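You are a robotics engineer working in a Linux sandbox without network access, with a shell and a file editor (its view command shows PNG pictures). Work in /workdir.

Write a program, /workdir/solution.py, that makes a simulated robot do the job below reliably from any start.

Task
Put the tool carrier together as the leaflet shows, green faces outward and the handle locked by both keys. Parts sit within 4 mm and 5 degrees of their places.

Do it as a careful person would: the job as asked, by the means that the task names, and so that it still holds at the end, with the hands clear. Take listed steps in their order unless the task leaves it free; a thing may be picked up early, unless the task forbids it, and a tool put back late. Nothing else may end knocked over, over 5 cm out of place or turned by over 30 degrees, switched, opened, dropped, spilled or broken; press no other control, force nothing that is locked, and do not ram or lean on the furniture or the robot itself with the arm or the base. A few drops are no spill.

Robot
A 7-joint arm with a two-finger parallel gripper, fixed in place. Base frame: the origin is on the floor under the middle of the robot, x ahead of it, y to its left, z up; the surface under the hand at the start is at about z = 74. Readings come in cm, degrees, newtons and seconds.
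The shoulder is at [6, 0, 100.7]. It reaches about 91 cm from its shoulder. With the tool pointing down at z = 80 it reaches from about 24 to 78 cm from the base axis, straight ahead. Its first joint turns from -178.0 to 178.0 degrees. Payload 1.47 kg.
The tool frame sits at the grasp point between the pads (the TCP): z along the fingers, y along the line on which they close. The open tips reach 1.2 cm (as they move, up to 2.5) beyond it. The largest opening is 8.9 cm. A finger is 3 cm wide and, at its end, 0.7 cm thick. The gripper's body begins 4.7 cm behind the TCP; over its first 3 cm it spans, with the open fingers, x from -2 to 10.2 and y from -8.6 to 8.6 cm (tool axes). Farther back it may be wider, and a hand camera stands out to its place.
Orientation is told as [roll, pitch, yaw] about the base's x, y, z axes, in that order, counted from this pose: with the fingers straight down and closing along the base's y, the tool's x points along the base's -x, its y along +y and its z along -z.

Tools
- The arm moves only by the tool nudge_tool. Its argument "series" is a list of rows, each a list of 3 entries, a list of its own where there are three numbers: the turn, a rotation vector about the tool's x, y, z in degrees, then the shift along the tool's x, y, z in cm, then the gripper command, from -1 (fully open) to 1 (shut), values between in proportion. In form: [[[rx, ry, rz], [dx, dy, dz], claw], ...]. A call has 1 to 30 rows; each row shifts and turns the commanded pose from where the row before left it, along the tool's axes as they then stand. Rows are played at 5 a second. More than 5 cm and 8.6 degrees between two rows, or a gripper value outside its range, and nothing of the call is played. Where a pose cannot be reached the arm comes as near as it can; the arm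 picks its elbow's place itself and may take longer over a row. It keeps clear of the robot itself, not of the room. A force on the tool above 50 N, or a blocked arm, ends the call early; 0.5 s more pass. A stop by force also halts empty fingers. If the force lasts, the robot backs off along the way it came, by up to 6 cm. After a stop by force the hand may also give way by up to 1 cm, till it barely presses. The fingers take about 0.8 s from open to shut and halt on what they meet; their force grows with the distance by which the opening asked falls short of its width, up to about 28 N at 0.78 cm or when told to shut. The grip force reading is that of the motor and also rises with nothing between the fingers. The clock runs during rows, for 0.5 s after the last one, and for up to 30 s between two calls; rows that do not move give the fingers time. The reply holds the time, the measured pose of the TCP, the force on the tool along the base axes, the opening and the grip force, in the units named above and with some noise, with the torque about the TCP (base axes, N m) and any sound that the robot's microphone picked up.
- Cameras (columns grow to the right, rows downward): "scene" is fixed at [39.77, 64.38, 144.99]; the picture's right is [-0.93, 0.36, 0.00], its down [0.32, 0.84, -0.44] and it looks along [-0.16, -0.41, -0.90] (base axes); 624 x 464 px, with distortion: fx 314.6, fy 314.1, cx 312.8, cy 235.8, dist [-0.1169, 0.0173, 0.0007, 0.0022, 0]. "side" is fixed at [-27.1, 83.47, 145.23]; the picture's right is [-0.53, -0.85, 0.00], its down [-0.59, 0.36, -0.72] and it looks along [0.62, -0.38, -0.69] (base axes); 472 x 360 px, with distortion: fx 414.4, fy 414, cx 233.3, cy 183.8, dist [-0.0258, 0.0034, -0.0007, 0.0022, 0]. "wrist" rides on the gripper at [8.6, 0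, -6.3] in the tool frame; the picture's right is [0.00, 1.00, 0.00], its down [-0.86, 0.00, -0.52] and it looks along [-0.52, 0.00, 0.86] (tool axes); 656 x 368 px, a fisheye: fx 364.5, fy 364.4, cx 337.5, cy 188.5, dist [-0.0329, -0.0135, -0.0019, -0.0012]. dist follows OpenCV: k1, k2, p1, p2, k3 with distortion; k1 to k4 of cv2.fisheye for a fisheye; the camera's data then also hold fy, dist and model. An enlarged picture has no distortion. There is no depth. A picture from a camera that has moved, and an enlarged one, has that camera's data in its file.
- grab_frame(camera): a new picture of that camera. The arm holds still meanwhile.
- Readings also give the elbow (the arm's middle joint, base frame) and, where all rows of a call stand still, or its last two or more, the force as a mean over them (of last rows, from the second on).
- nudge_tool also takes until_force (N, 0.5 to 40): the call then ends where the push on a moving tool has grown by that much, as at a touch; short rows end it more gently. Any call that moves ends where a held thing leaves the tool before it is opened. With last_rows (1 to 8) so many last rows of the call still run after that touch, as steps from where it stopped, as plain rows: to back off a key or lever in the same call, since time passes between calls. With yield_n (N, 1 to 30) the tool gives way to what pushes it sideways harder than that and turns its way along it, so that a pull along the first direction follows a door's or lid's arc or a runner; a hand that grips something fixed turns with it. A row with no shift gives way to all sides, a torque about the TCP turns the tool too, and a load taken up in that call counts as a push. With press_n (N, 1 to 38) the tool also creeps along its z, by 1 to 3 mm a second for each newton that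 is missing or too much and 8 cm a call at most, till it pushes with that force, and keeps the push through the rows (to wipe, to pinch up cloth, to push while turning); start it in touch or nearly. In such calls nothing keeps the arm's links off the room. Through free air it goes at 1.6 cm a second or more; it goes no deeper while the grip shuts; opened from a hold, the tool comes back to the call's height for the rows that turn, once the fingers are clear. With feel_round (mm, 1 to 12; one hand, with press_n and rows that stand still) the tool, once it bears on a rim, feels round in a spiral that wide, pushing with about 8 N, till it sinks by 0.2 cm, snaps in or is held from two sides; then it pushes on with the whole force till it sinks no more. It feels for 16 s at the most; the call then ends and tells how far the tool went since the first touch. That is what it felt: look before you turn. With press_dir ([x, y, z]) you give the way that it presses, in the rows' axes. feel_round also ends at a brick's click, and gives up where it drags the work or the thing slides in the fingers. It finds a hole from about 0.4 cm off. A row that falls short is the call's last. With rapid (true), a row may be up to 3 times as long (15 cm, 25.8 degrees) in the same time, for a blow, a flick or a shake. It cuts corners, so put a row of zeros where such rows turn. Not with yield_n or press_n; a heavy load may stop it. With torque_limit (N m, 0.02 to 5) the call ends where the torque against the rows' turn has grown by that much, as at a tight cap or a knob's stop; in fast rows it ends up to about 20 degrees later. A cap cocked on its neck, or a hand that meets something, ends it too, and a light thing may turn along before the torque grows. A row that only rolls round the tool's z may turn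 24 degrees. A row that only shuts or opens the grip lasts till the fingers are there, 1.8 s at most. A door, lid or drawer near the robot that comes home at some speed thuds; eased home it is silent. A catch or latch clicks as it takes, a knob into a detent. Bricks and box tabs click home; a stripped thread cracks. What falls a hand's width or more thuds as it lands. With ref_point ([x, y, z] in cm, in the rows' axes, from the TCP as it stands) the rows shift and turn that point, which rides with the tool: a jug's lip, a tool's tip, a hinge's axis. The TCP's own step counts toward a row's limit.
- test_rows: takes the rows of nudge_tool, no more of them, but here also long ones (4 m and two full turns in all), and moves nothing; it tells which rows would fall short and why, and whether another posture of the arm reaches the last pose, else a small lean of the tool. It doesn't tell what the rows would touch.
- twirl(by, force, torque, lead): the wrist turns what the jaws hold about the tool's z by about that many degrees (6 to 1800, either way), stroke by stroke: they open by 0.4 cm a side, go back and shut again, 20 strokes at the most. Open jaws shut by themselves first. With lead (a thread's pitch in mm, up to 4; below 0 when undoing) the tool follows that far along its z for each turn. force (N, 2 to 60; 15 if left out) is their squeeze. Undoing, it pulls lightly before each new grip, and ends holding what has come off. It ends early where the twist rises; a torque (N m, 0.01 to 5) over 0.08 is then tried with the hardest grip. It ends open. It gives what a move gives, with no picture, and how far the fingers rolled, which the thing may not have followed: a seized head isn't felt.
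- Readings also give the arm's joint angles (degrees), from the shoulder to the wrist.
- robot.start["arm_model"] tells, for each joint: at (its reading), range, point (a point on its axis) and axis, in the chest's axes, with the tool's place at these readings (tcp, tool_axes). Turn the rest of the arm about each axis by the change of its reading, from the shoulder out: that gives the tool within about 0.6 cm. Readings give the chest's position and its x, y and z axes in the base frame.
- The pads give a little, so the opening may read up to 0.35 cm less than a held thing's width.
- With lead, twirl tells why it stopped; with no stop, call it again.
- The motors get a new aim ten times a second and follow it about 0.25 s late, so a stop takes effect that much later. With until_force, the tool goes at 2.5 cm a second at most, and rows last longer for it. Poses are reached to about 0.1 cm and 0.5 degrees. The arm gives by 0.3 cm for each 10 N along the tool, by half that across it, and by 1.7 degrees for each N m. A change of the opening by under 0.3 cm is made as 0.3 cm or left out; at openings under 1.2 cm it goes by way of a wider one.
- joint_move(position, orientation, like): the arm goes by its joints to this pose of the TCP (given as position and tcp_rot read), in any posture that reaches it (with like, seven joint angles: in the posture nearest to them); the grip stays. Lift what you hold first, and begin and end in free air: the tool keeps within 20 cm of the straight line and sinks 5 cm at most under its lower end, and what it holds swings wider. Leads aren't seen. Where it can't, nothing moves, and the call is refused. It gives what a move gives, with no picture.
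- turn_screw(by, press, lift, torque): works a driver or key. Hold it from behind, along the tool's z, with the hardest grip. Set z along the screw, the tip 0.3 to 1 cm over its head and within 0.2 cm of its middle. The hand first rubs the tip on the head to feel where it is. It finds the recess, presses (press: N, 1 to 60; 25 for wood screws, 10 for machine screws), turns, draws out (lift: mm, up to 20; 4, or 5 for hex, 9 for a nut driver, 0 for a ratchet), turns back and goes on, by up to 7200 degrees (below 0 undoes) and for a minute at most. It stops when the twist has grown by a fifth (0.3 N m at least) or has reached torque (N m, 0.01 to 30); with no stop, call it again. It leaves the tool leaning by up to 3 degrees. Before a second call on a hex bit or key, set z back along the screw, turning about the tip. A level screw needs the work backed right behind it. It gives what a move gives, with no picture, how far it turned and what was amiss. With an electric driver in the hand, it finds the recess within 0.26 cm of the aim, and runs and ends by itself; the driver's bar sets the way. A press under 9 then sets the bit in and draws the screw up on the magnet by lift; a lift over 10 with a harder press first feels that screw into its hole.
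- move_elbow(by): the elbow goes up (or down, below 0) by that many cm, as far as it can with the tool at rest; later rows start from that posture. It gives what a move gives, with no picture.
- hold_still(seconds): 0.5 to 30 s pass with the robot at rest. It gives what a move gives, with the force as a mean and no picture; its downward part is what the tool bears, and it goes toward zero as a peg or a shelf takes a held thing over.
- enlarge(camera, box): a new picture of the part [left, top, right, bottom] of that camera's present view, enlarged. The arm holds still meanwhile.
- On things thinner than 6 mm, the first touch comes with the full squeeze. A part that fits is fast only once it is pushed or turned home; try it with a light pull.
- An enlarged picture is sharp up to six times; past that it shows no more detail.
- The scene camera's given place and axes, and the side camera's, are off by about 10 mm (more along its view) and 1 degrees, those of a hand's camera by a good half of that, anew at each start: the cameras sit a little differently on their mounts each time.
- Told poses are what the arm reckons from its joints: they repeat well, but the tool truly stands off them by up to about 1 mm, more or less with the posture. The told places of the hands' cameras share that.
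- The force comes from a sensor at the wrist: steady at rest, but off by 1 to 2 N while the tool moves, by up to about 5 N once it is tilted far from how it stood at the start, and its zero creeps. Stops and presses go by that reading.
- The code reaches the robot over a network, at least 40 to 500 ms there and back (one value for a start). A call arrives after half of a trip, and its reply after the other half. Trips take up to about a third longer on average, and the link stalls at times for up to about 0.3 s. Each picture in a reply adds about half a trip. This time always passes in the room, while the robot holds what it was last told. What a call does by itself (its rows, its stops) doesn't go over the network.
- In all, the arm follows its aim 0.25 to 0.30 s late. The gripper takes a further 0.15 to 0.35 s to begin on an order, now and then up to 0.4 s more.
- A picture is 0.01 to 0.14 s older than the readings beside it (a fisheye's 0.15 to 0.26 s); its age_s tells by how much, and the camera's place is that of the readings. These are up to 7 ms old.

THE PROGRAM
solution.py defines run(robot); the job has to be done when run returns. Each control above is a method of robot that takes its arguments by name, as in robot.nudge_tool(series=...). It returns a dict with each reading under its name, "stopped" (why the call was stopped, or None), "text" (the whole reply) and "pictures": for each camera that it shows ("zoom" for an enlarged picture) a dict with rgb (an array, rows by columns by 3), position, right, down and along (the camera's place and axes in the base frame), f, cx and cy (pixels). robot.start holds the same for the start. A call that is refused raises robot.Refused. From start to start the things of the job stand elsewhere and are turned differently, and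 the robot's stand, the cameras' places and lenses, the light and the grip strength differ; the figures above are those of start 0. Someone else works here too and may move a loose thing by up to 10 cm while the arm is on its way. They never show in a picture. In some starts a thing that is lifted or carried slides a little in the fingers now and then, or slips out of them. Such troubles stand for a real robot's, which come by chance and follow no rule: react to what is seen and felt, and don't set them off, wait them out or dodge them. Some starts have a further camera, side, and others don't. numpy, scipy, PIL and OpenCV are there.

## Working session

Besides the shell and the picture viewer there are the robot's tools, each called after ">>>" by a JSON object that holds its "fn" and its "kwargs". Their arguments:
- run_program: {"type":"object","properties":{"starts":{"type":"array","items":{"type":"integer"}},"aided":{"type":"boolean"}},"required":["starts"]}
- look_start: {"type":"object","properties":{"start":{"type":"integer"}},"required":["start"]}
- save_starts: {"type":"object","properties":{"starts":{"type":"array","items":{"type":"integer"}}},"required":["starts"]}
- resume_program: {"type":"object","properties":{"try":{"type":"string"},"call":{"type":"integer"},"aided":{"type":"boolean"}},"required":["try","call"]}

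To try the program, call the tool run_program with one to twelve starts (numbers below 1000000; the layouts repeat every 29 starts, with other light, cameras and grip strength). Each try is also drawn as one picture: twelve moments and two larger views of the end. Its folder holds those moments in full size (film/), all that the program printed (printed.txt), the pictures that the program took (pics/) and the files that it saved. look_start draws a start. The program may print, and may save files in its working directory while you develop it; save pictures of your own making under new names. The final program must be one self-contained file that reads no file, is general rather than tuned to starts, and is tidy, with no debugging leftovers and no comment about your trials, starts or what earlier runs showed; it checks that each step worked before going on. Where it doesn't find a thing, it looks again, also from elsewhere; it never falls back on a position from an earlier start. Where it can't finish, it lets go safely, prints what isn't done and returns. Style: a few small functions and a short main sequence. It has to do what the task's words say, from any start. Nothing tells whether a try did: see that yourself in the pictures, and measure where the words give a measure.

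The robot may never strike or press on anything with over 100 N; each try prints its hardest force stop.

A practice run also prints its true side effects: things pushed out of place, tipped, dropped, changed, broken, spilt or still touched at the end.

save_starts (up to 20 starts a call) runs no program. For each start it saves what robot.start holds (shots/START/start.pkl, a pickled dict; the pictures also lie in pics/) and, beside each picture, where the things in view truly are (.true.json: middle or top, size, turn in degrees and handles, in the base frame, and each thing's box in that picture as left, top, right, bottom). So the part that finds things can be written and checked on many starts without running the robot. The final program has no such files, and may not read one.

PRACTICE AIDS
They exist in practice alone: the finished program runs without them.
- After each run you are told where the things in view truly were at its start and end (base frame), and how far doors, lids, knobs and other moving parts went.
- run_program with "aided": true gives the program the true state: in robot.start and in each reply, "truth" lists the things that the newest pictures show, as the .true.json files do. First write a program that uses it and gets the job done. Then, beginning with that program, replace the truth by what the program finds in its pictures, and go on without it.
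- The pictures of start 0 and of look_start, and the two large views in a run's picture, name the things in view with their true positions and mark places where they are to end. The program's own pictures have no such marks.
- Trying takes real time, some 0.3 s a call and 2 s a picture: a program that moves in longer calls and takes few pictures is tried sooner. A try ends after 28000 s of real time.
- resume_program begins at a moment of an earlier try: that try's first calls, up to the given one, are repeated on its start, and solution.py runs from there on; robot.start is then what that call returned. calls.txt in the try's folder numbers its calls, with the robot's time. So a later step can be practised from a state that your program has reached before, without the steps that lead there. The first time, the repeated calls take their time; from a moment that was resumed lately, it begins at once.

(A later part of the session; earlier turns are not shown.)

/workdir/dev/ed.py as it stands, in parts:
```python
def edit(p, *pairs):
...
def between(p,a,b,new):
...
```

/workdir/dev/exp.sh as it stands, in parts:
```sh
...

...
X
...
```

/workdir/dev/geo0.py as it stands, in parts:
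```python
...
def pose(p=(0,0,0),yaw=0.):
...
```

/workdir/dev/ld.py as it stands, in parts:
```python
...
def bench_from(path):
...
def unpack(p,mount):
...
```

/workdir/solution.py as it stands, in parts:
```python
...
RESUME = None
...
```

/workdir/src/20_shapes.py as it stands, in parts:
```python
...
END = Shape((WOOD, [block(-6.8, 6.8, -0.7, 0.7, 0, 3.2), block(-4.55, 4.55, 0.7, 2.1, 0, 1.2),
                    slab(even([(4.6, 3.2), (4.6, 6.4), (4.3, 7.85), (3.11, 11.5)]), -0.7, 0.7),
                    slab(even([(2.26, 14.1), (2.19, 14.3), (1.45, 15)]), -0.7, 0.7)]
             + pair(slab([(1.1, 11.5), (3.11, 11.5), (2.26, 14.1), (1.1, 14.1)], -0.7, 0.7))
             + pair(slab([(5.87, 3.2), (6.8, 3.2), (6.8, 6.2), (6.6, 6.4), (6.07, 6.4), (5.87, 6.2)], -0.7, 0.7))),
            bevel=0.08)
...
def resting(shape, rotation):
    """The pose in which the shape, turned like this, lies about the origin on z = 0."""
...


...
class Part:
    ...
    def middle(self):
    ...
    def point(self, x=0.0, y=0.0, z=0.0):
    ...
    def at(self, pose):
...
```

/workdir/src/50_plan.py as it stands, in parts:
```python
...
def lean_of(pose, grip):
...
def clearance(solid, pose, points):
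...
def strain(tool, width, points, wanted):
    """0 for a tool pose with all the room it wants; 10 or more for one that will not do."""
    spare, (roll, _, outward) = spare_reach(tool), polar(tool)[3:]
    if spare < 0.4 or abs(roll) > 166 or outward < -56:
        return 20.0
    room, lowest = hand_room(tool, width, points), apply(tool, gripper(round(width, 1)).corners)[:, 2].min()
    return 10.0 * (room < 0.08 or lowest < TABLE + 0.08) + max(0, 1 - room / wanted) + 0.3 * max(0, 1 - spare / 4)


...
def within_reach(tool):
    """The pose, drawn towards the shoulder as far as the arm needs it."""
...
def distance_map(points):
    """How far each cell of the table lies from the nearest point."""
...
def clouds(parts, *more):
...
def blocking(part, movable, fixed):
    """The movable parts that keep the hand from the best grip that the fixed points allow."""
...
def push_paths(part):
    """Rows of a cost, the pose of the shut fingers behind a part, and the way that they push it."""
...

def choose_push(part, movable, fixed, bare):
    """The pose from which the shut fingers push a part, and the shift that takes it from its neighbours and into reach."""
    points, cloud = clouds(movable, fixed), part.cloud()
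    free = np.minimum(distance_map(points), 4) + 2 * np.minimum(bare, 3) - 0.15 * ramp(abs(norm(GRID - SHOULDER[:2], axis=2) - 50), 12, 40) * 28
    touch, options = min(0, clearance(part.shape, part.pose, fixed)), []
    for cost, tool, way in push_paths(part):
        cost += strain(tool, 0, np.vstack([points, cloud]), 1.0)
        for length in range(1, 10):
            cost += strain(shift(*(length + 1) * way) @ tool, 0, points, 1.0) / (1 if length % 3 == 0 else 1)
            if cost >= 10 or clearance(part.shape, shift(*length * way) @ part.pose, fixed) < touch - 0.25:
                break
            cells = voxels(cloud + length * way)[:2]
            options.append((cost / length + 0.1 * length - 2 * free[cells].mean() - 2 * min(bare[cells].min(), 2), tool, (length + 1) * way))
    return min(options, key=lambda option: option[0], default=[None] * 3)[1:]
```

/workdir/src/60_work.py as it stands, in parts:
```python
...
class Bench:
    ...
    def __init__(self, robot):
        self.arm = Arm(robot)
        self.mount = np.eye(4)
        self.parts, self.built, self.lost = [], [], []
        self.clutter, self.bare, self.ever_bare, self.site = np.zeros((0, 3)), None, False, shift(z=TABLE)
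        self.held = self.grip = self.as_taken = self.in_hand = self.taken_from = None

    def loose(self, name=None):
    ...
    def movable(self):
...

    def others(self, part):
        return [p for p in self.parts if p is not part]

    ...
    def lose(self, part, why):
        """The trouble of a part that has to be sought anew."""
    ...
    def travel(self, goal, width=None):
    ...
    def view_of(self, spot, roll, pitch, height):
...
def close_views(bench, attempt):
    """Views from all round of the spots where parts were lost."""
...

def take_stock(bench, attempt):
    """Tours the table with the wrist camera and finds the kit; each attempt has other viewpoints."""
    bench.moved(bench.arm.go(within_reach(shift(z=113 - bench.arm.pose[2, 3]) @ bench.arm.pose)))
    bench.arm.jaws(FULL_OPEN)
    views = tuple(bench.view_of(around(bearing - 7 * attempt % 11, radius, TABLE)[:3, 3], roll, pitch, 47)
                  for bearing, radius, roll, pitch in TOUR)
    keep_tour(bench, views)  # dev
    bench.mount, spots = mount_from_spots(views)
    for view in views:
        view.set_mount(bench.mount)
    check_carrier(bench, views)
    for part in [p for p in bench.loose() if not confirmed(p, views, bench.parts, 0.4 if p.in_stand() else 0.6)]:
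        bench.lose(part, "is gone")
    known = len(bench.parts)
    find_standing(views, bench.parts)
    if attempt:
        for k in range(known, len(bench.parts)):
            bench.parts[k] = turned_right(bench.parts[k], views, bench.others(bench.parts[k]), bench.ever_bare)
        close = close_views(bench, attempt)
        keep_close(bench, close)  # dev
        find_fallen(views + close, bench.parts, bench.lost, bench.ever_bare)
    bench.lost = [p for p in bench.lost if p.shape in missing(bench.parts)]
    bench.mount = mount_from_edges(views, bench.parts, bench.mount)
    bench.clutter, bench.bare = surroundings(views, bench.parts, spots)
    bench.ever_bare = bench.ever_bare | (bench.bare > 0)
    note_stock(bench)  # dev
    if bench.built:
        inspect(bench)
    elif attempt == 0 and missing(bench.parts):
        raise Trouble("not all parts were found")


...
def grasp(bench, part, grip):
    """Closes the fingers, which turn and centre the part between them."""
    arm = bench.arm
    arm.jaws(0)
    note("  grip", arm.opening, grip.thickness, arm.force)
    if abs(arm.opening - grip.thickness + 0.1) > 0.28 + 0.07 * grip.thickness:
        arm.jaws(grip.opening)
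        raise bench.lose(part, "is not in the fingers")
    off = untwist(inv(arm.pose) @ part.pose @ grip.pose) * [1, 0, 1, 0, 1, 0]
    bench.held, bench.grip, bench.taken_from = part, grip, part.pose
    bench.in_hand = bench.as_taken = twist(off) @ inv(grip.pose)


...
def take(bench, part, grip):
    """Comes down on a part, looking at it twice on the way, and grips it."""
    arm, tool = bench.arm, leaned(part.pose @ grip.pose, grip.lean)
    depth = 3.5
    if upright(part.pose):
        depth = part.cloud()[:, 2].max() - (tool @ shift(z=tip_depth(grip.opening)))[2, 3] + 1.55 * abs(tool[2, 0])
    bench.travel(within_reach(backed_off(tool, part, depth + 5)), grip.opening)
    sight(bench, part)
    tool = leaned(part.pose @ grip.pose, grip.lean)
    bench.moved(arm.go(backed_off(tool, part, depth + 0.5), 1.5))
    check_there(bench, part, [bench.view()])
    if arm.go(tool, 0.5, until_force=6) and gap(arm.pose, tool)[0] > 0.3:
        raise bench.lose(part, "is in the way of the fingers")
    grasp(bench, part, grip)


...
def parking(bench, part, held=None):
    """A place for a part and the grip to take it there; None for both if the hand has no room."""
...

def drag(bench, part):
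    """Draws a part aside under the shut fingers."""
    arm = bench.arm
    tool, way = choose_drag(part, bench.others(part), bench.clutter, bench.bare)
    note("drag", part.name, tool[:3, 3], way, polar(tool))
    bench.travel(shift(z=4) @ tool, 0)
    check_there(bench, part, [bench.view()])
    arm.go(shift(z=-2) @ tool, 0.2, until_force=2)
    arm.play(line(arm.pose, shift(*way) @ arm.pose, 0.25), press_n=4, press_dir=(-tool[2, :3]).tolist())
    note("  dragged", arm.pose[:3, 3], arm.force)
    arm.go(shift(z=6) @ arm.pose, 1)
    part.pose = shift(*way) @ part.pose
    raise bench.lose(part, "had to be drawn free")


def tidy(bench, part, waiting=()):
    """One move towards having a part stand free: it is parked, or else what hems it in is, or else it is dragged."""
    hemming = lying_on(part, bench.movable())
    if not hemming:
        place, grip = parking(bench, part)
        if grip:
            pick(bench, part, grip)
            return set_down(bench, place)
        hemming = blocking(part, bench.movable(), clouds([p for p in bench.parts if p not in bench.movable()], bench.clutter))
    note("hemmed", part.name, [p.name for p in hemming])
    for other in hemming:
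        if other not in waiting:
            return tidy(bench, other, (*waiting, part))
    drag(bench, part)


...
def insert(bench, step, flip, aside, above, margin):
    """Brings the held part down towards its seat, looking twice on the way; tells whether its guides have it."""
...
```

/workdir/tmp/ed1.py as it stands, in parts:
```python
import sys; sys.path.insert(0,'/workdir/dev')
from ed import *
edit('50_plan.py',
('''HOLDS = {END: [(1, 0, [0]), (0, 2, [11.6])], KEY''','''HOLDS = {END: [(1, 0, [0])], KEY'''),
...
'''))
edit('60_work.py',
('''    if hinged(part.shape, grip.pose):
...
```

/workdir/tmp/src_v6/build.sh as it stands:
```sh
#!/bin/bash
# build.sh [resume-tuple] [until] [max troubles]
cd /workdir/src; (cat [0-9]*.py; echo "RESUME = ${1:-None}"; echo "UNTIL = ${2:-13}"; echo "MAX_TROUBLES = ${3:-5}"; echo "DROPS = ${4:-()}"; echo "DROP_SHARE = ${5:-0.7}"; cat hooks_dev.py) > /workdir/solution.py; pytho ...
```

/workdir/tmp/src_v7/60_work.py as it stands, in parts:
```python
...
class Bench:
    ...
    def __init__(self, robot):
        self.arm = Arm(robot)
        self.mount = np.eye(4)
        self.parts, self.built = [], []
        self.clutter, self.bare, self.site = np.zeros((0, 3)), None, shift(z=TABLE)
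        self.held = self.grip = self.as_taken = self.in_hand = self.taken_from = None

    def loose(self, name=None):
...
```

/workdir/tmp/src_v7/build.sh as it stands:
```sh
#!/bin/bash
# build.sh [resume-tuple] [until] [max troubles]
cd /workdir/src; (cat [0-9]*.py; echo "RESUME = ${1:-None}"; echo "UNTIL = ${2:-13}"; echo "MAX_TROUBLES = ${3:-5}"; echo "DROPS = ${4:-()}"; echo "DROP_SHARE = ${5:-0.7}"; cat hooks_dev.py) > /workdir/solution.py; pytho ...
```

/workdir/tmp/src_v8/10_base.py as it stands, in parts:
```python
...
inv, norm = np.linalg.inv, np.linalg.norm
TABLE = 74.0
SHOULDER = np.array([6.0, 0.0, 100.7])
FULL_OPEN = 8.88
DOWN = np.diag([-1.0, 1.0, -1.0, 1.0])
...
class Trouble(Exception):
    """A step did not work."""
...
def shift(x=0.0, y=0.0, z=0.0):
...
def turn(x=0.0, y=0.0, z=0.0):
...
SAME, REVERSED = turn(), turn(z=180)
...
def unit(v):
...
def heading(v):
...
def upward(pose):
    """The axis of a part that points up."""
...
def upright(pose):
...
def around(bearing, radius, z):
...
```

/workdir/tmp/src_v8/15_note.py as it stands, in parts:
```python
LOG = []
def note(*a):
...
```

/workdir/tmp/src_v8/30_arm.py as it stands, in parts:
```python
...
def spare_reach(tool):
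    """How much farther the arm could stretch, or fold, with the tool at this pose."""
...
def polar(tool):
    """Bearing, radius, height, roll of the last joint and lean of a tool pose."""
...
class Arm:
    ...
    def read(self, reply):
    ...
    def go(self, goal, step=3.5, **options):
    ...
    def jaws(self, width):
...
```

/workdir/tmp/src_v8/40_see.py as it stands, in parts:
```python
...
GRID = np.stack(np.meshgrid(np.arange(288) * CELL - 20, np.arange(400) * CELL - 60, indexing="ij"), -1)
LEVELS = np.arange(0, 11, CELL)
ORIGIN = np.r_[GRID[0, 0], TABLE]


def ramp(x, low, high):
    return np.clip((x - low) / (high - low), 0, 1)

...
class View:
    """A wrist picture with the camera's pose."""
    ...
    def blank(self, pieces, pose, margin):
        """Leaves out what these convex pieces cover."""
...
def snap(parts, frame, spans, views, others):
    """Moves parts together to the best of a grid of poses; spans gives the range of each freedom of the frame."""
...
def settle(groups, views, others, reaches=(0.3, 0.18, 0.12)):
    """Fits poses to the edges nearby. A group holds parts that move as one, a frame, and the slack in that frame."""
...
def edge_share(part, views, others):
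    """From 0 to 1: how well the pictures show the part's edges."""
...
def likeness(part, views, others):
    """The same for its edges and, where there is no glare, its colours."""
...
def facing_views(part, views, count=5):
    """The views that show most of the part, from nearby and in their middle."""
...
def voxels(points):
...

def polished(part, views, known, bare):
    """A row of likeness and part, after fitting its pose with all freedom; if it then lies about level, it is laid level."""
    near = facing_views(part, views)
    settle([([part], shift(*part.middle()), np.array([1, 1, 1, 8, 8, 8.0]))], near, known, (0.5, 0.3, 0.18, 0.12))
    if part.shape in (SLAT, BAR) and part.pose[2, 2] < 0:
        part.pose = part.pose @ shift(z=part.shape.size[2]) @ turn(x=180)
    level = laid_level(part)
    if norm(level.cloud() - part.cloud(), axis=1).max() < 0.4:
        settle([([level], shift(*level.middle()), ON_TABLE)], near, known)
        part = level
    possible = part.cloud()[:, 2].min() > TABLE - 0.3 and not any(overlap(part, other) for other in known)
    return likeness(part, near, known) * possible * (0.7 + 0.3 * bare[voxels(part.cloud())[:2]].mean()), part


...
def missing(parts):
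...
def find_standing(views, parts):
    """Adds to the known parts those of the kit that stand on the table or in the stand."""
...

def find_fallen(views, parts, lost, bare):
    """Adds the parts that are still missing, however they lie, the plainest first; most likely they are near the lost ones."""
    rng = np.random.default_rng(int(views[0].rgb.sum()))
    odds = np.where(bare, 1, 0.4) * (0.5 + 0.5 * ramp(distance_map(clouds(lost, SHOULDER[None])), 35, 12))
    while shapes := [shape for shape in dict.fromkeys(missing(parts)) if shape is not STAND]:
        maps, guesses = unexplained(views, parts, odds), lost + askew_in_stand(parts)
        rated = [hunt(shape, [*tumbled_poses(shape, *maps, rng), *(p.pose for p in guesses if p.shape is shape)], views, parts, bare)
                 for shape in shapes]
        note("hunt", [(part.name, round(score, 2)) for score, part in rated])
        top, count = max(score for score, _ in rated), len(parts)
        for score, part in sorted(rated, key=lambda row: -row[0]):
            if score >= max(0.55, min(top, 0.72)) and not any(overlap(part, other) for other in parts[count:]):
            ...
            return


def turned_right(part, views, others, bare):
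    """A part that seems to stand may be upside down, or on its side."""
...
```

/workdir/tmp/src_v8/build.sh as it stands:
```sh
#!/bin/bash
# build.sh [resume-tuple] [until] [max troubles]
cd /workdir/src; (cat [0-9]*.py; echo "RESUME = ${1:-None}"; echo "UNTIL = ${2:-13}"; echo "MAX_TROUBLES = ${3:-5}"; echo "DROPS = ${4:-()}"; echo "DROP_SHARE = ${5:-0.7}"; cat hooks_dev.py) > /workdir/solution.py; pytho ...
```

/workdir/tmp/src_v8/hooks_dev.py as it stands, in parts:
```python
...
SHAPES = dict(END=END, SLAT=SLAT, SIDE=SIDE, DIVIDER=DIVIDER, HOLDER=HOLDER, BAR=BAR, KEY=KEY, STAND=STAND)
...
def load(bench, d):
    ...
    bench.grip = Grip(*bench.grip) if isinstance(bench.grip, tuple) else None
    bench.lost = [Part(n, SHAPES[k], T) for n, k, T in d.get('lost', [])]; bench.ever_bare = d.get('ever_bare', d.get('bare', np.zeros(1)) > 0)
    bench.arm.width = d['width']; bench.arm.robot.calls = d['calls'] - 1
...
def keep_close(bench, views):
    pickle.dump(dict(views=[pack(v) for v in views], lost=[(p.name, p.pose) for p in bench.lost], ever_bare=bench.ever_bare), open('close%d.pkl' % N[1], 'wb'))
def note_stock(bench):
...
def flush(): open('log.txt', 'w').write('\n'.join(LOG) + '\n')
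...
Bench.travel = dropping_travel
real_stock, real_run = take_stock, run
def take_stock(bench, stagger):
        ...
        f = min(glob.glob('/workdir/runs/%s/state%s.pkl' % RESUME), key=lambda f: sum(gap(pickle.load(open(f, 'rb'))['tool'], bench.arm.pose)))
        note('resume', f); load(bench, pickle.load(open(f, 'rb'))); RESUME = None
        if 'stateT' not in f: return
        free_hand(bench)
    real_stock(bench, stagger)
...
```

```bash
cd /workdir; cat > tmp/ed2.py <<'E'
import sys; sys.path.insert(0,'/workdir/dev')
from ed import *
between('50_plan.py','def choose_push(',None,'''def choose_push(part, movable, fixed, bare):
    """The pose from which the shut fingers push a part, and the shift that takes it from its neighbours and into reach."""
    points, cloud = clouds(movable, fixed), part.cloud()
    free = np.minimum(distance_map(points), 4) - 4 * ramp(abs(norm(GRID - SHOULDER[:2], axis=2) - 50), 12, 40)
    options = []

    def runs_into(things, move):
        return clearance(part.shape, shift(*move) @ part.pose, things) < min(0, clearance(part.shape, part.pose, things)) - 0.25

    for cost, tool, way in push_paths(part):
        worst = strain(tool, 0, np.vstack([points, cloud]), 1.0)
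        for length in range(1, 10):
            worst = max(worst, strain(shift(*(length + 1) * way) @ tool, 0, points, 1.0), 3.0 * runs_into(points, length * way))
            if worst >= 10 or runs_into(fixed, length * way):
                break
            cells = voxels(cloud + length * way)[:2]
            gain = free[cells].mean() + min(bare[cells].min(), 2)
            options.append((cost + worst + 0.1 * length - 3 * gain, tool, (length + 1) * way))
    return min(options, key=lambda option: option[0], default=[None] * 3)[1:]
''')
edit('40_see.py',
('''def polished(part, views, known, bare):''','''def in_backdrop(part, views, backdrop):
    """Whether the edges taken for a part were there already while the kit stood complete elsewhere."""
    return edge_share(part, facing_views(part, backdrop.views), []) > 0.7 * edge_share(part, facing_views(part, views), [])


def polished(part, views, known, backdrop):'''),
('''    return likeness(part, near, known) * possible * (0.7 + 0.3 * bare[voxels(part.cloud())[:2]].mean()), part
''','''    score = likeness(part, near, known) * possible * (0.7 + 0.3 * backdrop.bare[voxels(part.cloud())[:2]].mean())
    return 0 if score > 0.45 and in_backdrop(part, views, backdrop) else score, part
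'''),
('views, known, bare','views, known, backdrop'),
('def find_fallen(views, parts, lost, bare)','def find_fallen(views, parts, lost, backdrop)'),
('np.where(bare, 1, 0.4)','np.where(backdrop.bare, 1, 0.4)'),
('views, parts, bare)\n','views, parts, backdrop)\n'),
('views, others, bare)','views, others, backdrop)'),
('''ORIGIN = np.r_[GRID[0, 0], TABLE]
''','''ORIGIN = np.r_[GRID[0, 0], TABLE]

# What is not of the kit: the first views, with the parts left out, and the cells that have been seen bare.
Backdrop = namedtuple("Backdrop", "views bare")
'''))
edit('60_work.py',
('''        self.clutter, self.bare, self.ever_bare, self.site = np.zeros((0, 3)), None, False, shift(z=TABLE)
''','''        self.clutter, self.bare, self.site = np.zeros((0, 3)), None, shift(z=TABLE)
        self.backdrop = Backdrop((), np.zeros(GRID.shape[:2], bool))
'''),
('''    def others(self, part):''','''    def fixed(self):
        return clouds([p for p in self.parts if p not in self.movable()], self.clutter)

    def others(self, part):'''),
('''        hemming = blocking(part, bench.movable(), clouds([p for p in bench.parts if p not in bench.movable()], bench.clutter))''',
 '''        hemming = blocking(part, bench.movable(), bench.fixed())'''),
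('    drag(bench, part)','    push(bench, part)'),
('''        arm.jaws(grip.opening)
        raise bench.lose(part, "is not in the fingers")''','''        arm.jaws(grip.opening)
        part.failed_grips.append(arm.pose)
        raise bench.lose(part, "is not in the fingers")'''),
('''        raise bench.lose(part, "is in the way of the fingers")''','''        part.failed_grips.append(tool)
        raise bench.lose(part, "is in the way of the fingers")'''),
)
between('60_work.py','    known = len(bench.parts)\n','    bench.lost = [p for','''    known = list(bench.parts)
    find_standing(views, bench.parts)
    if attempt:
        seek(bench, views, [p for p in bench.parts if p not in known], attempt)
    for part in (p for p in bench.parts if p not in known):
        part.failed_grips = [tool for p in bench.lost if p.shape is part.shape for tool in p.failed_grips]
''')
edit('60_work.py',
('''    bench.ever_bare = bench.ever_bare | (bench.bare > 0)
''','''    bench.backdrop = Backdrop(bench.backdrop.views or views * (not missing(bench.parts)), bench.backdrop.bare | (bench.bare > 0))
'''),
('''def take_stock(bench, attempt):''','''def seek(bench, views, new, attempt):
    """After a trouble: checks the parts that newly seem to stand on the table, and looks closely for those still missing."""
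    for part in new:
        bench.parts.remove(part)
        if not in_backdrop(part, views, bench.backdrop):
            bench.parts.append(turned_right(part, views, bench.parts, bench.backdrop))
    close = close_views(bench, attempt)
    keep_close(bench, close)  # dev
    find_fallen(views + close, bench.parts, bench.lost, bench.backdrop)


def take_stock(bench, attempt):'''))
between('60_work.py','def drag(','def tidy(','''def push(bench, part):
    """Pushes a part that cannot be gripped aside with the shut fingers."""
    arm = bench.arm
    tool, way = choose_push(part, [p for p in bench.movable() if p is not part], bench.fixed(), bench.bare)
    if tool is None:
        raise Trouble(f"the {part.name} cannot be got at")
    note("push", part.name, tool[:3, 3], way, polar(tool))
    above = shift(z=part.cloud()[:, 2].max() - tool[2, 3] + 6)
    bench.travel(within_reach(above @ tool), 0)
    if not arm.go(tool, 0.4, until_force=4):
        arm.go(shift(*way) @ tool, 0.3, until_force=6)
    note("  pushed", arm.pose[:3, 3], arm.force)
    part.pose = shift(*(arm.pose - tool)[:2, 3]) @ part.pose
    arm.go(shift(*-0.7 * unit(way)) @ arm.pose, rest=0)
    arm.go(within_reach(above @ arm.pose), 1)
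    raise bench.lose(part, "had to be pushed free")


''')
edit('hooks_dev.py',
("; bench.ever_bare = d.get('ever_bare', d.get('bare', np.zeros(1)) > 0)", "; bench.backdrop = Backdrop((), d.get('ever_bare', d.get('bare', np.zeros(1)) > 0))"),
("ever_bare=bench.ever_bare","ever_bare=bench.backdrop.bare"),
("""        note('resume', f); load(bench, pickle.load(open(f, 'rb'))); RESUME = None
""","""        note('resume', f); load(bench, pickle.load(open(f, 'rb'))); RESUME = None
        bench.backdrop = bench.backdrop._replace(views=first_views(f))
"""),
("real_stock, real_run =","""def unpack(p, mount):
    T = p['told']
    return View(dict(rgb=cv2.imdecode(p['jpg'], 1), f=p['f'], cx=p['c'][0], cy=p['c'][1], position=T[:3, 3], right=T[:3, 0], down=T[:3, 1], along=T[:3, 2]), p['opening'], mount)
def first_views(f):
    import glob
    start = os.path.dirname(f).split('_')[-1]
    for g in sorted(glob.glob('/workdir/runs/*_%s/state0.pkl' % start), reverse=True):
        if 'resume' not in open(g.replace('state0.pkl', 'log.txt')).read()[:3000]: break
    d, s = pickle.load(open(g.replace('state0', 'tour1'), 'rb')), pickle.load(open(g, 'rb'))
    views = tuple(unpack(v, s['mount']) for v in d['views'])
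    for v in views:
        for n, k, T in s['parts']: v.blank(SHAPES[k].pieces, T, 0.4)
    return views
real_stock, real_run ="""))
E
python3 tmp/ed2.py; bash src/build.sh; grep -n "bare" src/40_see.py; cat dev/common.py | head -30
cat > dev/t_state.py <<'E'
# plan offline for all tumbled parts in a saved state: t_state.py run state
from ld import *
import time
for a in sys.argv[1:]:
    run,k=a.split(',')
    b,d=bench_from(f'/workdir/runs/{run}/state{k}.pkl')
    for p in b.lost: b.parts.append(p)
    b.lost=[]
    for p in b.movable():
        if p.pose[2,2]>0.999: continue
        t0=time.time(); place,g=parking(b,p)
        out='park to %s %s lean %.0f,%.0f w %.1f/%.1f take %s put %s'%(place[:3,3],upward(place),lean_of(p.pose,g.pose),lean_of(place,g.pose),g.thickness,g.opening,polar(p.pose@g.pose),polar(place@g.pose)) if g else 'BLOCKED'
        print(a,p.name,p.middle(),p.pose[2,:3],S.LOG[-1],out,'%.0fs'%(time.time()-t0),flush=True)
        t0=time.time(); tool,way=choose_push(p,[q for q in b.movable() if q is not p],b.fixed(),b.bare)
        print('    push',tool is not None and (tool[:3,3],way,polar(tool)),'%.0fs'%(time.time()-t0))
E
cd dev; python3 t_state.py 045_start5,T2 045_start5,T4 045_start5,T8 045_start20,T6 045_start18,T10
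```

```text
10:# What is not of the kit: the first views, with the parts left out, and the cells that have been seen bare.
11:Backdrop = namedtuple("Backdrop", "views bare")
422:    score = likeness(part, near, known) * possible * (0.7 + 0.3 * backdrop.bare[voxels(part.cloud())[:2]].mean())
499:    """Points on the things that are not of the kit, and how far each cell lies inside the bare table."""
521:    bare = (tinted < 0.4 * seen) & (distance_map(tall) > 4) | (distance_map(clouds(parts)) < 1.5)
522:    bare = ndimage.binary_closing(bare, np.ones((3, 3)))
523:    return np.vstack([low, tall]), ndimage.distance_transform_edt(bare & (norm(GRID - SHOULDER[:2], axis=2) > 24)) * CELL
571:    odds = np.where(backdrop.bare, 1, 0.4) * (0.5 + 0.5 * ramp(distance_map(clouds(lost, SHOULDER[None])), 35, 12))
import os,sys,pickle,json,time,glob
sys.path.insert(0,'/workdir'); sys.path.insert(0,'/workdir/tmp')
import numpy as np, cv2
import solution as S
from solution import *
from mont import mont
from lay import things
NAMES_T={'carrier end':'end','floor slat':'slat','carrier side':'side','bit holder':'bit holder','handle bar':'handle bar','slotted stand':'stand','carrier divider':'divider','handle key':'key'}
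def true_pose(t):
    n=NAMES_T[t['name']]; T=shift(*t['centre'][:2],t['foot_top_z'][0])@turn(z=t['yaw'])
    if n=='end': T=T@shift(-0.7)@turn(z=-90)
    if n in('divider','key'): T=T@turn(z=90)
    return n,T
def draw(view,parts,z=1):
    im=cv2.resize(view.rgb[:,:,::-1],None,fx=z,fy=z,interpolation=cv2.INTER_CUBIC).copy()
    for p in parts:
        for t in traces(p,[view],parts,0.1):
            for q in t.pixels: cv2.circle(im,tuple(np.round(((q+.5)*z-.5)*4).astype(int)),3,(255,0,0),-1,cv2.LINE_AA,2)
    m=cv2.resize(view.clear,None,fx=z,fy=z); im[cv2.morphologyEx(m,cv2.MORPH_GRADIENT,np.ones((2,2)))>0.2]=(0,255,255)
    return im
045_start5,T2 side [ 8.73 57.09 76.45] [0.   0.82 0.58] parking side 16.68 park to [ 5.93 44.6  74.6 ] [0. 1. 0.] lean 35,0 w 6.4/8.4 take [ 86.32  56.42  78.13 -38.11  27.89 -21.58] put [  87.45   47.     76.66 -130.     -0.     -0.  ] 3s
    push (array([ 1.57, 44.69, 76.67]), array([1.5, 2.6, 0. ]), array([ 95.66,  44.91,  76.67, 144.34,   0.  ,   0.  ])) 8s
045_start5,T2 side [-5.82 55.39 91.49] [ 1.   -0.02  0.04] parking side 8.54 park to [17.65 43.98 74.  ] [0. 0. 1.] lean 36,52 w 1.2/3.2 take [ 99.68  57.93  92.37 -59.32  31.38  16.99] put [ 76.12  45.37  79.93 -80.96 -51.35  -8.17] 6s
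    push (array([-10.95,  51.08,  76.91]), array([2.6, 1.5, 0. ]), array([108.36,  53.82,  76.91, -78.36,  -3.3 , -29.82])) 5s
045_start5,T2 end [23.7  56.62 76.68] [-0.03  0.99  0.13] parking end 6.15 park to [29.98 47.87 74.  ] [0. 0. 1.] lean 12,70 w 0.9/1.5 take [ 74.25  52.88  78.38  59.84 -11.48   4.76] put [ 70.25  55.81  80.   -46.38 -50.67 -48.29] 1s
    push (array([17.06, 63.25, 79.64]), array([ 6.36, -6.36,  0.  ]), array([ 80.08,  64.21,  79.64, 144.92,   0.  ,   0.  ])) 4s
045_start5,T4 side [ 8.77 57.1  76.44] [0.   0.82 0.58] parking side 19.41 park to [13.19 51.01 74.6 ] [0. 1. 0.] lean 35,0 w 6.4/8.4 take [ 87.57  54.87  78.13 -39.58  27.31 -22.29] put [80.95 47.85 76.66 72.25  0.    0.  ] 3s
    push (array([-3.34, 50.11, 76.67]), array([1.73, 1.  , 0.  ]), array([100.55,  50.97,  76.67, 109.45,   0.  ,   0.  ])) 7s
045_start5,T4 side [24.3  60.79 74.65] [ 0. -1. -0.] parking side 10.25 park to [14.27 43.07 85.4 ] [-1. -0. -0.] lean 38,52 w 6.4/8.4 take [ 70.55  67.08  76.74 -39.19 -24.02 -29.45] put [ 75.87  46.68  80.67 -97.47  51.56  -6.76] 6s
    push (array([26.37, 68.48, 76.67]), array([-1.29, -4.83,  0.  ]), array([73.44, 71.45, 76.67,  1.56,  0.  ,  0.  ])) 7s
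045_start5,T4 end [29.24 50.84 75.41] [-0.  1. -0.] parking end 6.02 park to [34.27 46.19 74.  ] [0. 0. 1.] lean 20,70 w 0.9/1.5 take [ 61.85  61.28  77.51  70.82 -18.89   6.57] put [  64.86   50.31   80.   -125.68  -56.86   40.83] 1s
    push (array([32.62, 56.69, 76.67]), array([-1.  , -1.73,  0.  ]), array([64.85, 62.62, 76.67, -4.85,  0.  ,  0.  ])) 8s
045_start5,T8 side [ 8.75 57.12 76.36] [0.   0.82 0.58] parking side 15.30 park to [23.66 44.2  74.6 ] [0. 1. 0.] lean 35,0 w 6.4/8.4 take [ 87.59  54.89  78.05 -39.58  27.28 -22.29] put [ 72.5   48.74  76.66 -51.8    0.    -0.  ] 2s
    push (array([18.65, 67.01, 78.93]), array([-1.41, -1.41,  0.  ]), array([ 79.31,  68.2 ,  78.93, -34.31,   0.  ,   0.  ])) 6s
045_start5,T8 side [24.3  60.82 74.63] [-0. -1. -0.] parking side 6.89 park to [23.46 51.6  85.4 ] [-1. -0. -0.] lean 38,52 w 6.4/8.4 take [ 73.42  63.31  76.72 -42.04 -25.44 -28.19] put [  67.29   54.2    85.67 -148.89   26.87  -44.52] 6s
    push (array([22.74, 66.65, 76.67]), array([ 2.07, -7.73,  0.  ]), array([  75.9 ,   68.72,   76.67, -150.9 ,    0.  ,    0.  ])) 8s
045_start5,T8 end [41.63 38.12 75.41] [-0.  1. -0.] parking end 4.85 park to [37.11 45.41 74.  ] [0. 0. 1.] lean 20,70 w 0.9/1.5 take [ 45.68  45.76  77.51  86.89 -19.98   1.08] put [ 62.27  57.3   80.   -46.21 -50.53 -48.44] 1s
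    push (array([48.76, 30.99, 78.73]), array([-7.07,  7.07,  0.  ]), array([ 35.93,  52.81,  78.73, -80.93,   0.  ,   0.  ])) 7s
045_start20,T6 divider [42.93 40.13 74.39] [-0.  1. -0.] parking divider inf BLOCKED 1s
    push (array([42.93, 35.38, 76.67]), array([0., 2., 0.]), array([ 43.78,  51.14,  76.67, 136.22,   0.  ,   0.  ])) 3s
045_start18,T10 divider [28.43 39.53 76.21] [-0.  1. -0.] parking divider 5.94 park to [42.38 40.18 79.  ] [-1. -0. -0.] lean 38,52 w 3.8/5.8 take [ 63.76  47.57  78.85  50.27 -29.18  24.22] put [ 50.32  51.91  82.44 -10.51  -9.48 -51.13] 7s
    push (array([25.13, 37.62, 78.53]), array([8.66, 5.  , 0.  ]), array([  63.05,   42.2 ,   78.53, -123.05,    0.  ,    0.  ])) 5s
045_start18,T10 key [33.15 31.92 77.2 ] [ 0.01 -0.28  0.96] parking key 9.18 park to [41.4  37.62 74.4 ] [-0. -1. -0.] lean 29,45 w 2.4/4.4 take [ 48.41  43.59  80.13 -26.61  13.42  25.59] put [  51.53   54.18   77.05 -122.09  -38.12   23.91] 3s
    push (array([31.08, 28.34, 81.88]), array([5.  , 8.66, 0.  ]), array([48.49, 37.85, 81.88, 11.51,  0.  ,  0.  ])) 6s
045_start18,T10 key [28.75 29.95 77.18] [0.   0.26 0.96] parking key 9.54 park to [39.24 39.54 74.4 ] [0. 1. 0.] lean 37,38 w 2.4/4.4 take [ 51.33  39.39  80.01 -28.45  17.27  32.45] put [  54.65   54.13   77.11 -122.01  -32.22   20.14] 2s
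    push (array([25.18, 32.01, 81.88]), array([ 7.79, -4.5 ,  0.  ]), array([ 59.07,  37.32,  81.88, -89.07,   0.  ,   0.  ])) 3s
```

```bash
cd /workdir; python3 - <<'E'
import sys; sys.path.insert(0,'/workdir/dev')
from ed import *
edit('50_plan.py',
('''    spare, (roll, _, outward) = spare_reach(tool), polar(tool)[3:]
    if spare < 0.4 or abs(roll) > 166 or outward < -56:''','''    spare, (roll, sideways, outward) = spare_reach(tool), polar(tool)[3:]
    if spare < 0.4 or abs(roll) > 166 or np.hypot(sideways, outward) > 60 and abs(outward) > 35:'''))
E
bash src/build.sh "('045_start*','T*')" 3 5
```

```text
(no output)
```

>>> {"fn": "resume_program", "kwargs": {"try": "045_start5", "call": 256, "aided": true}}

```text
start 5: the program ran to its end; ended at 1114 s after 212 calls; force stops 0; side effects: none; picture: runs/046_start5/film.png
truly, at the start (base frame, cm): carrier end middle [30.6, 50.0, 81.5], turned -40.0 degrees; carrier end middle [56.9, 29.3, 81.5], turned -135.0 degrees; floor slat middle [54.2, 40.4, 74.7], turned -33.0 degrees; floor slat middle [39.3, 21.6, 74.7], turned 71.0 degrees; floor slat middle [52.7, 7.7, 74.7], turned -139.0 degrees; carrier side middle [24.9, 58.0, 77.2], turned 22.0 degrees; carrier divider middle [23.5, 31.7, 76.4], turned 52.0 degrees; handle key middle [30.4, 26.3, 77.3], turned 52.0 degrees; carrier side middle [10.7, 55.3, 77.2], turned -132.0 degrees; carrier divider middle [26.4, 35.5, 76.4], turned 52.0 degrees; handle key middle [33.4, 30.1, 77.3], turned 52.0 degrees; bit holder middle [42.0, 37.2, 74.8], turned -64.0 degrees; handle bar middle [15.2, 66.7, 75.1], turned 49.0 degrees; slotted stand middle [26.9, 32.1, 74.9], turned -38.0 degrees
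truly, at the end (base frame, cm): carrier end middle [54.9, 33.9, 81.5], turned -43.0 degrees; carrier end middle [67.6, 22.1, 81.5], turned 137.0 degrees; floor slat middle [61.2, 28.0, 75.9], turned 137.0 degrees; floor slat middle [39.3, 21.6, 74.7], turned 71.0 degrees; floor slat middle [52.7, 7.7, 74.7], turned -139.0 degrees; carrier side middle [24.2, 60.8, 74.6], turned 31.0 degrees; carrier divider middle [23.5, 31.7, 76.4], turned 52.0 degrees; handle key middle [30.4, 26.3, 77.3], turned 52.0 degrees; carrier side middle [8.6, 57.2, 76.4], turned -132.0 degrees; carrier divider middle [26.4, 35.5, 76.4], turned 52.0 degrees; handle key middle [33.4, 30.1, 77.3], turned 52.0 degrees; bit holder middle [42.0, 37.2, 74.8], turned -64.0 degrees; handle bar middle [15.1, 66.9, 75.1], turned 48.0 degrees; soccer ball middle [81.6, 37.5, 84.2], turned -64.0 degrees; walnut rail middle [61.0, 5.1, 74.9], turned 44.0 degrees; walnut rail middle [77.9, 10.7, 74.9], turned -44.0 degrees
Step 1: the end slipped out of the fingers.
```

```bash
cd /workdir; cut -c1-170 runs/046_start5/log.txt | grep -v -E "confirm|detect" | head -120
```

```text
resume /workdir/runs/045_start5/stateT4.pkl
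   go [ 0.03 -0.12  0.32  0.    0.1  -0.  ] [-0.1  0.1 -0.4] 
   go [-0.1  -0.07 -0.03  0.    0.   -0.  ] [-0.3  0.1 -0.2] 
   elbow [-2.2, 11.2, -16.7, 92.2, 5.5, 46.1, -3.5]
   elbow [-67.8, 11.0, 12.1, 92.1, -3.8, 46.3, 2.4]
   elbow [14.8, -2.7, 10.7, 94.8, -13.5, 87.4, 88.1]
   elbow [63.4, 6.0, 7.0, 84.6, 13.2, 89.1, -87.5]
   elbow [-23.8, 5.4, 4.0, 85.6, 13.7, 88.4, -87.9]
tour 1 call 296
   elbow [66.9, 16.6, -2.0, 94.3, -8.6, 73.5, 119.3]
hunt [('end', (0.8))]
mount [-0.26 -0.05  0.11 -0.34  0.57 -0.19] 14 missing []
  STOCK side [ 8.81 57.13 76.43] [0.   0.82 0.58] err 0.22 tilt 54.75 54
  STOCK side [24.32 60.84 74.66] [-0. -1. -0.] err 0.14 tilt 90.01 90
  STOCK end [32.45 47.64 75.4 ] [0. 1. 0.] err 0.08 tilt 89.99 90
== state 0 call 310 time 745.00 cpu 33
parking end 5.87
pick end 1.05 [-6.33  2.8   6.  ] [0. 1. 0.] 1.50 0 [ 57.77  60.17  77.49  75.54 -19.36   4.99]
  sight end [ 0.02  0.02  0.01  0.01 -0.15  0.01]
  there end 0.79 #1
   go [0.   0.03 0.   0.21 0.1  0.06] [-0.5  0.1 -0.1] 
  there end 0.83 #2
   go [ 0.05  0.02 -0.02  0.21  0.1   0.06] [-0.7 -0.1 -0.3] 
  grip 0.92 0.93 [-0.7  0.  -0.1]
   go [ 0.01 -0.01 -0.   -0.1   0.    0.  ] [-0.7 -0.1 -1.1] 
   STOP 318 stopped in row 19: the held thing left the tool; the commanded pose is now the measured on
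TROUBLE 0 the end slipped out of the fingers
== state T1 call 318 time 785.20 cpu 35
   go [ 0.06 -0.02 -0.02 -0.   -0.07 -0.07] [-0.9 -0.3 -0.2] 
   go [ 0.15 -0.09  0.03  0.2  -0.21 -0.21] [-0.9 -0.5 -0.1] 
   elbow [47.8, 11.6, -23.4, 92.0, 7.1, 46.5, -4.5]
   elbow [26.8, 11.6, -22.3, 92.3, 6.9, 46.3, -4.4]
   elbow [-12.6, 11.5, -22.7, 92.1, 6.7, 46.2, -4.1]
   elbow [-33.8, 11.6, -21.5, 92.1, 6.5, 46.2, -4.1]
   elbow [63.5, -2.6, 1.1, 94.8, -13.9, 87.3, 88.3]
tour 2 call 359
   elbow [54.9, 18.5, 4.9, 95.5, 13.8, 61.0, -74.8]
hunt [('end', (0.84))]
mount [-0.2  -0.06  0.16 -0.37  0.5  -0.2 ] 14 missing []
  STOCK side [ 8.75 57.11 76.41] [0.   0.82 0.58] err 0.18 tilt 54.76 54
  STOCK side [24.29 60.81 74.66] [-0. -1. -0.] err 0.11 tilt 90.01 90
  STOCK end [35.5  49.01 75.42] [-0.  1. -0.] err 0.13 tilt 90.01 90
== state 0 call 372 time 897.40 cpu 65
parking end 6.10
pick end 1.05 [6.33 2.8  6.  ] [-0.  1. -0.] 1.50 0 [ 65.48  57.21  77.52 -16.61   5.71  19.18]
  sight end [ 0.    0.01  0.02  0.   -0.19 -0.  ]
  there end 0.76 #3
   go [-0.07 -0.01 -0.05 -0.   -0.19 -0.3 ] [-0.6  0.  -0.1] 
  there end 0.80 #4
   go [-0.05 -0.07  0.05 -0.   -0.29 -0.3 ] [-0.6 -0.1 -0.3] 
  grip 0.97 0.93 [-0.7  0.2 -0.2]
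   go [ 0.05  0.01  0.03  0.    0.1  -0.  ] [-0.7  0.1 -1.2] 
   refit end 4.00 9.00 5.00 9.00 [ 0.03 -0.01  0.08  0.    0.15  0.  ] 
  measure 0.80 [-0.09  0.07  0.01  0.02  0.56  0.03] carrier  #5
   truth carrier end [ 0.07 -0.02 -0.13] tilt 0 z [-0.11 -0.15]
   go [ 0.01  0.01 -0.03 -0.03  0.15 -0.09] [-0.9 -0.6 -1.2] 
   go [-0.01 -0.    0.01 -0.02  0.15 -0.06] [-1.1 -0.7 -1. ] 
   STOP 384 stopped in row 7: the force on the tool changed by as much as was asked; the commanded pos
   go [ 0.2  -0.03 -0.04 -0.13  0.26 -0.13] [-0.7 -0.7  0.3] stopped in row 7: the force on the tool changed by as much a
  lower [ 0.01 -0.05  0.23 -0.26  0.17 -0.08] [-0.7 -0.7  0.3]
   go [ 0.02 -0.   -0.06 -0.05  0.3  -0.28] [-0.9 -0.6 -0.2] 
   go [-0.01 -0.01  0.01  0.   -0.   -0.  ] [-0.9 -0.6 -0.2] 
site 2.58 6.95 [61.35 27.93] 136.77 1
ends [((7.0), (0.0))]
parking slat 3.99
pick slat 0.00 [4.18 0.   3.04] [-0. -0.  1.] 5.00 0 [ 43.52  61.88  77.05 -77.02  10.72   2.47]
  sight slat [ 0.05  0.02 -0.   -0.    0.    0.15]
  there slat 0.85 #6
   go [ 0.02  0.01 -0.06 -0.23 -0.   -0.15] [-0.6 -0.1  0. ] 
  there slat 0.74 #7
   go [ 0.04 -0.04 -0.04 -0.23 -0.   -0.15] [-0.5  0.1  0.1] 
  grip 2.99 3.00 [-0.6  0.2  0. ]
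   go [-0.06  0.04 -0.01  0.   -0.   -0.  ] [-0.8 -0.1 -0.5] 
  measure 0.71 [ 0.02  0.12 -0.    0.   -0.05 -0.04] carrier  #8
   truth floor slat [ 0.14 -0.06  0.  ] tilt 0 z [ 0.03 -0.02]
   go [ 0.01 -0.05 -0.02 -0.06  0.16  0.22] [-0.6  0.  -0.5] 
   go [ 0.01 -0.03 -0.01 -0.16  0.06  0.22] [-0.6 -0.3 -0.3] 
   STOP 399 stopped in row 8: the force on the tool changed by as much as was asked; the commanded pos
   go [ 0.03 -0.07 -0.08 -0.06  0.06  0.22] [-0.8 -0.1  0.2] stopped in row 8: the force on the tool changed by as much a
  lower [-0.05 -0.05  0.08  0.1   0.06 -0.21] [-0.8 -0.1  0.2]
   go [-0.02 -0.   -0.06  0.    0.    0.  ] [-0.5 -0.2 -0.2] 
   go [-0.02 -0.02  0.01  0.    0.    0.  ] [-0.6 -0.1 -0.2] 
pick end 0.00 [ 0.    0.   13.53] [-0. -0.  1.] 3.40 0 [ 30.01  59.51  87.52 -74.92  -0.    -0.01]
  sight end [ 0.04  0.06 -0.    0.   -0.    0.02]
  there end 0.83 #9
   go [-0.   -0.    0.04  0.09  0.2   0.3 ] [-0.8 -0.2  0. ] 
  there end 0.83 #10
   go [ 0.01 -0.04 -0.06  0.09  0.1  -0.1 ] [-0.8 -0.3 -0.2] 
  grip 1.41 1.40 [-1.1 -0.3  0. ]
   go [ 0.04  0.01  0.01 -0.   -0.1   0.  ] [-0.7 -0.2 -0.9] 
   refit end 148.16 161.80 135.00 175.80 [ 0.17  0.06 -0.86  0.08  0.37  0.04] 
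  measure 0.85 [ 0.08 -0.02 -0.   -0.1  -0.14 -0.04] carrier  #11
   truth carrier end [0.03 0.06 0.07] tilt 0 z [-0.02  0.07]
   go [-0.02  0.    0.01  0.09  0.06  0.22] [-0.8 -0.3 -0.6] 
   go [ 0.03 -0.   -0.05  0.09  0.06  0.22] [-0.7 -0.3 -0.8] 
   go [-0.02  0.02 -0.12  0.09 -0.04  0.22] [-1.5 -0.9  1.2] 
  lower [ 0.03 -0.01  0.12 -0.1  -0.04 -0.22] [-1.5 -0.9  1.2]
   go [-0.03  0.03 -0.05  0.1  -0.    0.  ] [-0.7 -0.2 -0.1] 
   go [ 0.01 -0.01  0.   -0.1   0.   -0.  ] [-0.7 -0.3  0. ] 
   elbow [30.9, 31.8, -6.8, 66.8, -2.2, 73.5, 34.0]
   refit end 4 8 4 8 [-0.   -0.   -0.   -0.    0.   -0.01] 
  inspect end 0.70 moved [ 0.03 -0.17 -0.02 -0.03  0.    0.15] off [ 0.  0.  0.  0.  0. -0.] #12
== state 1 call 422 time 1021.00 cpu 70
pick end 0.00 [ 0.    0.   13.53] [0. 0. 1.] 3.40 0 [  60.05   54.74   87.53 -159.31    0.      0.  ]
  sight end [ 0.06  0.06 -0.    0.01 -0.    0.47]
  there end 0.84 #13
   go [-0.04  0.    0.05  0.21  0.1   0.01] [-0.7 -0.3  0.2] 
  there end 0.86 #14
   go [-0.04 -0.02  0.08  0.21  0.1   0.01] [-0.8 -0.2  0.1] 
  grip 1.41 1.40 [-0.7 -0.3  0.3]
   go [ 0.03 -0.07 -0.01 -0.   -0.    0.  ] [-0.8 -0.2 -1. ] 
   refit end 241.65 268.60 169.67 308.60 [ 0.27 -0.01 -1.88 -0.14  0.5  -0.02] 
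   refit end 4 8 4 8 [ 0.    0.    0.   -0.   -0.    0.02] 
  measure 0.86 [ 0.02  0.14  0.01  0.19 -0.05 -0.02] carrier [ 0.04  0.04 -0.   -0.   -0.    0.03] #15
   truth carrier end [ 0.04 -0.16 -0.07] tilt 0 z [-0.06  0.03]
   go [-0.02 -0.04 -0.04 -0.16 -0.15 -0.05] [-0.6 -0.3 -0.8] 
   go [-0.01  0.01 -0.02 -0.16 -0.15 -0.05] [-0.7 -0.3 -0.7] 
   STOP 435 stopped in row 8: the force on the tool changed by as much as was asked; the commanded pos
   go [ 0.04  0.02 -0.15 -0.16 -0.05 -0.05] [-0.9 -0.5  0.1] stopped in row 8: the force on the tool changed by as much a
  lower [-0.03  0.06  0.16  0.16 -0.05  0.05] [-0.9 -0.5  0.1]
```

```bash
cd /workdir; cat > tmp/e_prong.py <<'E'
def experiment(bench):
    real_stock(bench, 0); arm = bench.arm
    bench.site = around(-60, 50, TABLE)
    for n in range(5):
        opts = []
        for part in bench.loose('end'):
            for fall in (1, -1):
                rest = shift(*part.point(0, 8.3 * fall)[:2], TABLE) @ turn(z=heading(part.pose[:, 0])) @ resting(END, turn(x=-95.8 if fall > 0 else 90))
                for flip in (SAME, REVERSED):
                    t = part.pose @ shift(0, -3 * fall, 15.5) @ flip @ DOWN
                    room = min(clearance(END, rest, bench.points(part)), bench.bare[voxels(part.at(rest).cloud())[:2]].min(), 2)
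                    opts.append((strain(t, 0, bench.points(part), 1) + strain(shift(*6.5 * fall * part.pose[:3, 1]) @ t, 0, bench.points(part), 1) - 2 * room + 1.5 * (fall != (-1) ** n), fall, t, rest, part))
        c, fall, t, rest, part = min(opts, key=lambda o: o[0])
        bench.travel(shift(z=5) @ t, 0); arm.go(t, 1.5); arm.go(shift(*6.5 * fall * part.pose[:3, 1]) @ t, 0.5); arm.go(shift(z=5) @ arm.pose, 1.5, rest=4)
        part.pose = rest
        c, tilt, yaw, _ = true_of(bench, part); note('KNOCKED', fall, c, tilt)
        part.pose = shift(*(c - part.middle())[:2]) @ part.pose
        arm.jaws(FULL_OPEN)
        v = [bench.view_of(c, r, 15, 30) for r in (-50, 40)]
        snap([part], shift(*part.middle()), [1.5, 1.5, 0, 0, 0, 10], v, bench.parts)
        settle([([part], shift(*part.middle()), np.array([1, 1, 1, 8, 8, 8.0]))], v, bench.parts, (0.5, 0.3, 0.18, 0.12))
        note('  seen', likeness(part, v, bench.parts), part.pose[2, :3], part.middle() - c)
        for _ in range(2):
            if not upright(part.pose): tidy(bench, part)
        note('STOOD', *true_of(bench, part), part.middle()); flush()
E
bash dev/exp.sh /workdir/tmp/e_prong.py
```

```text
(no output)
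```

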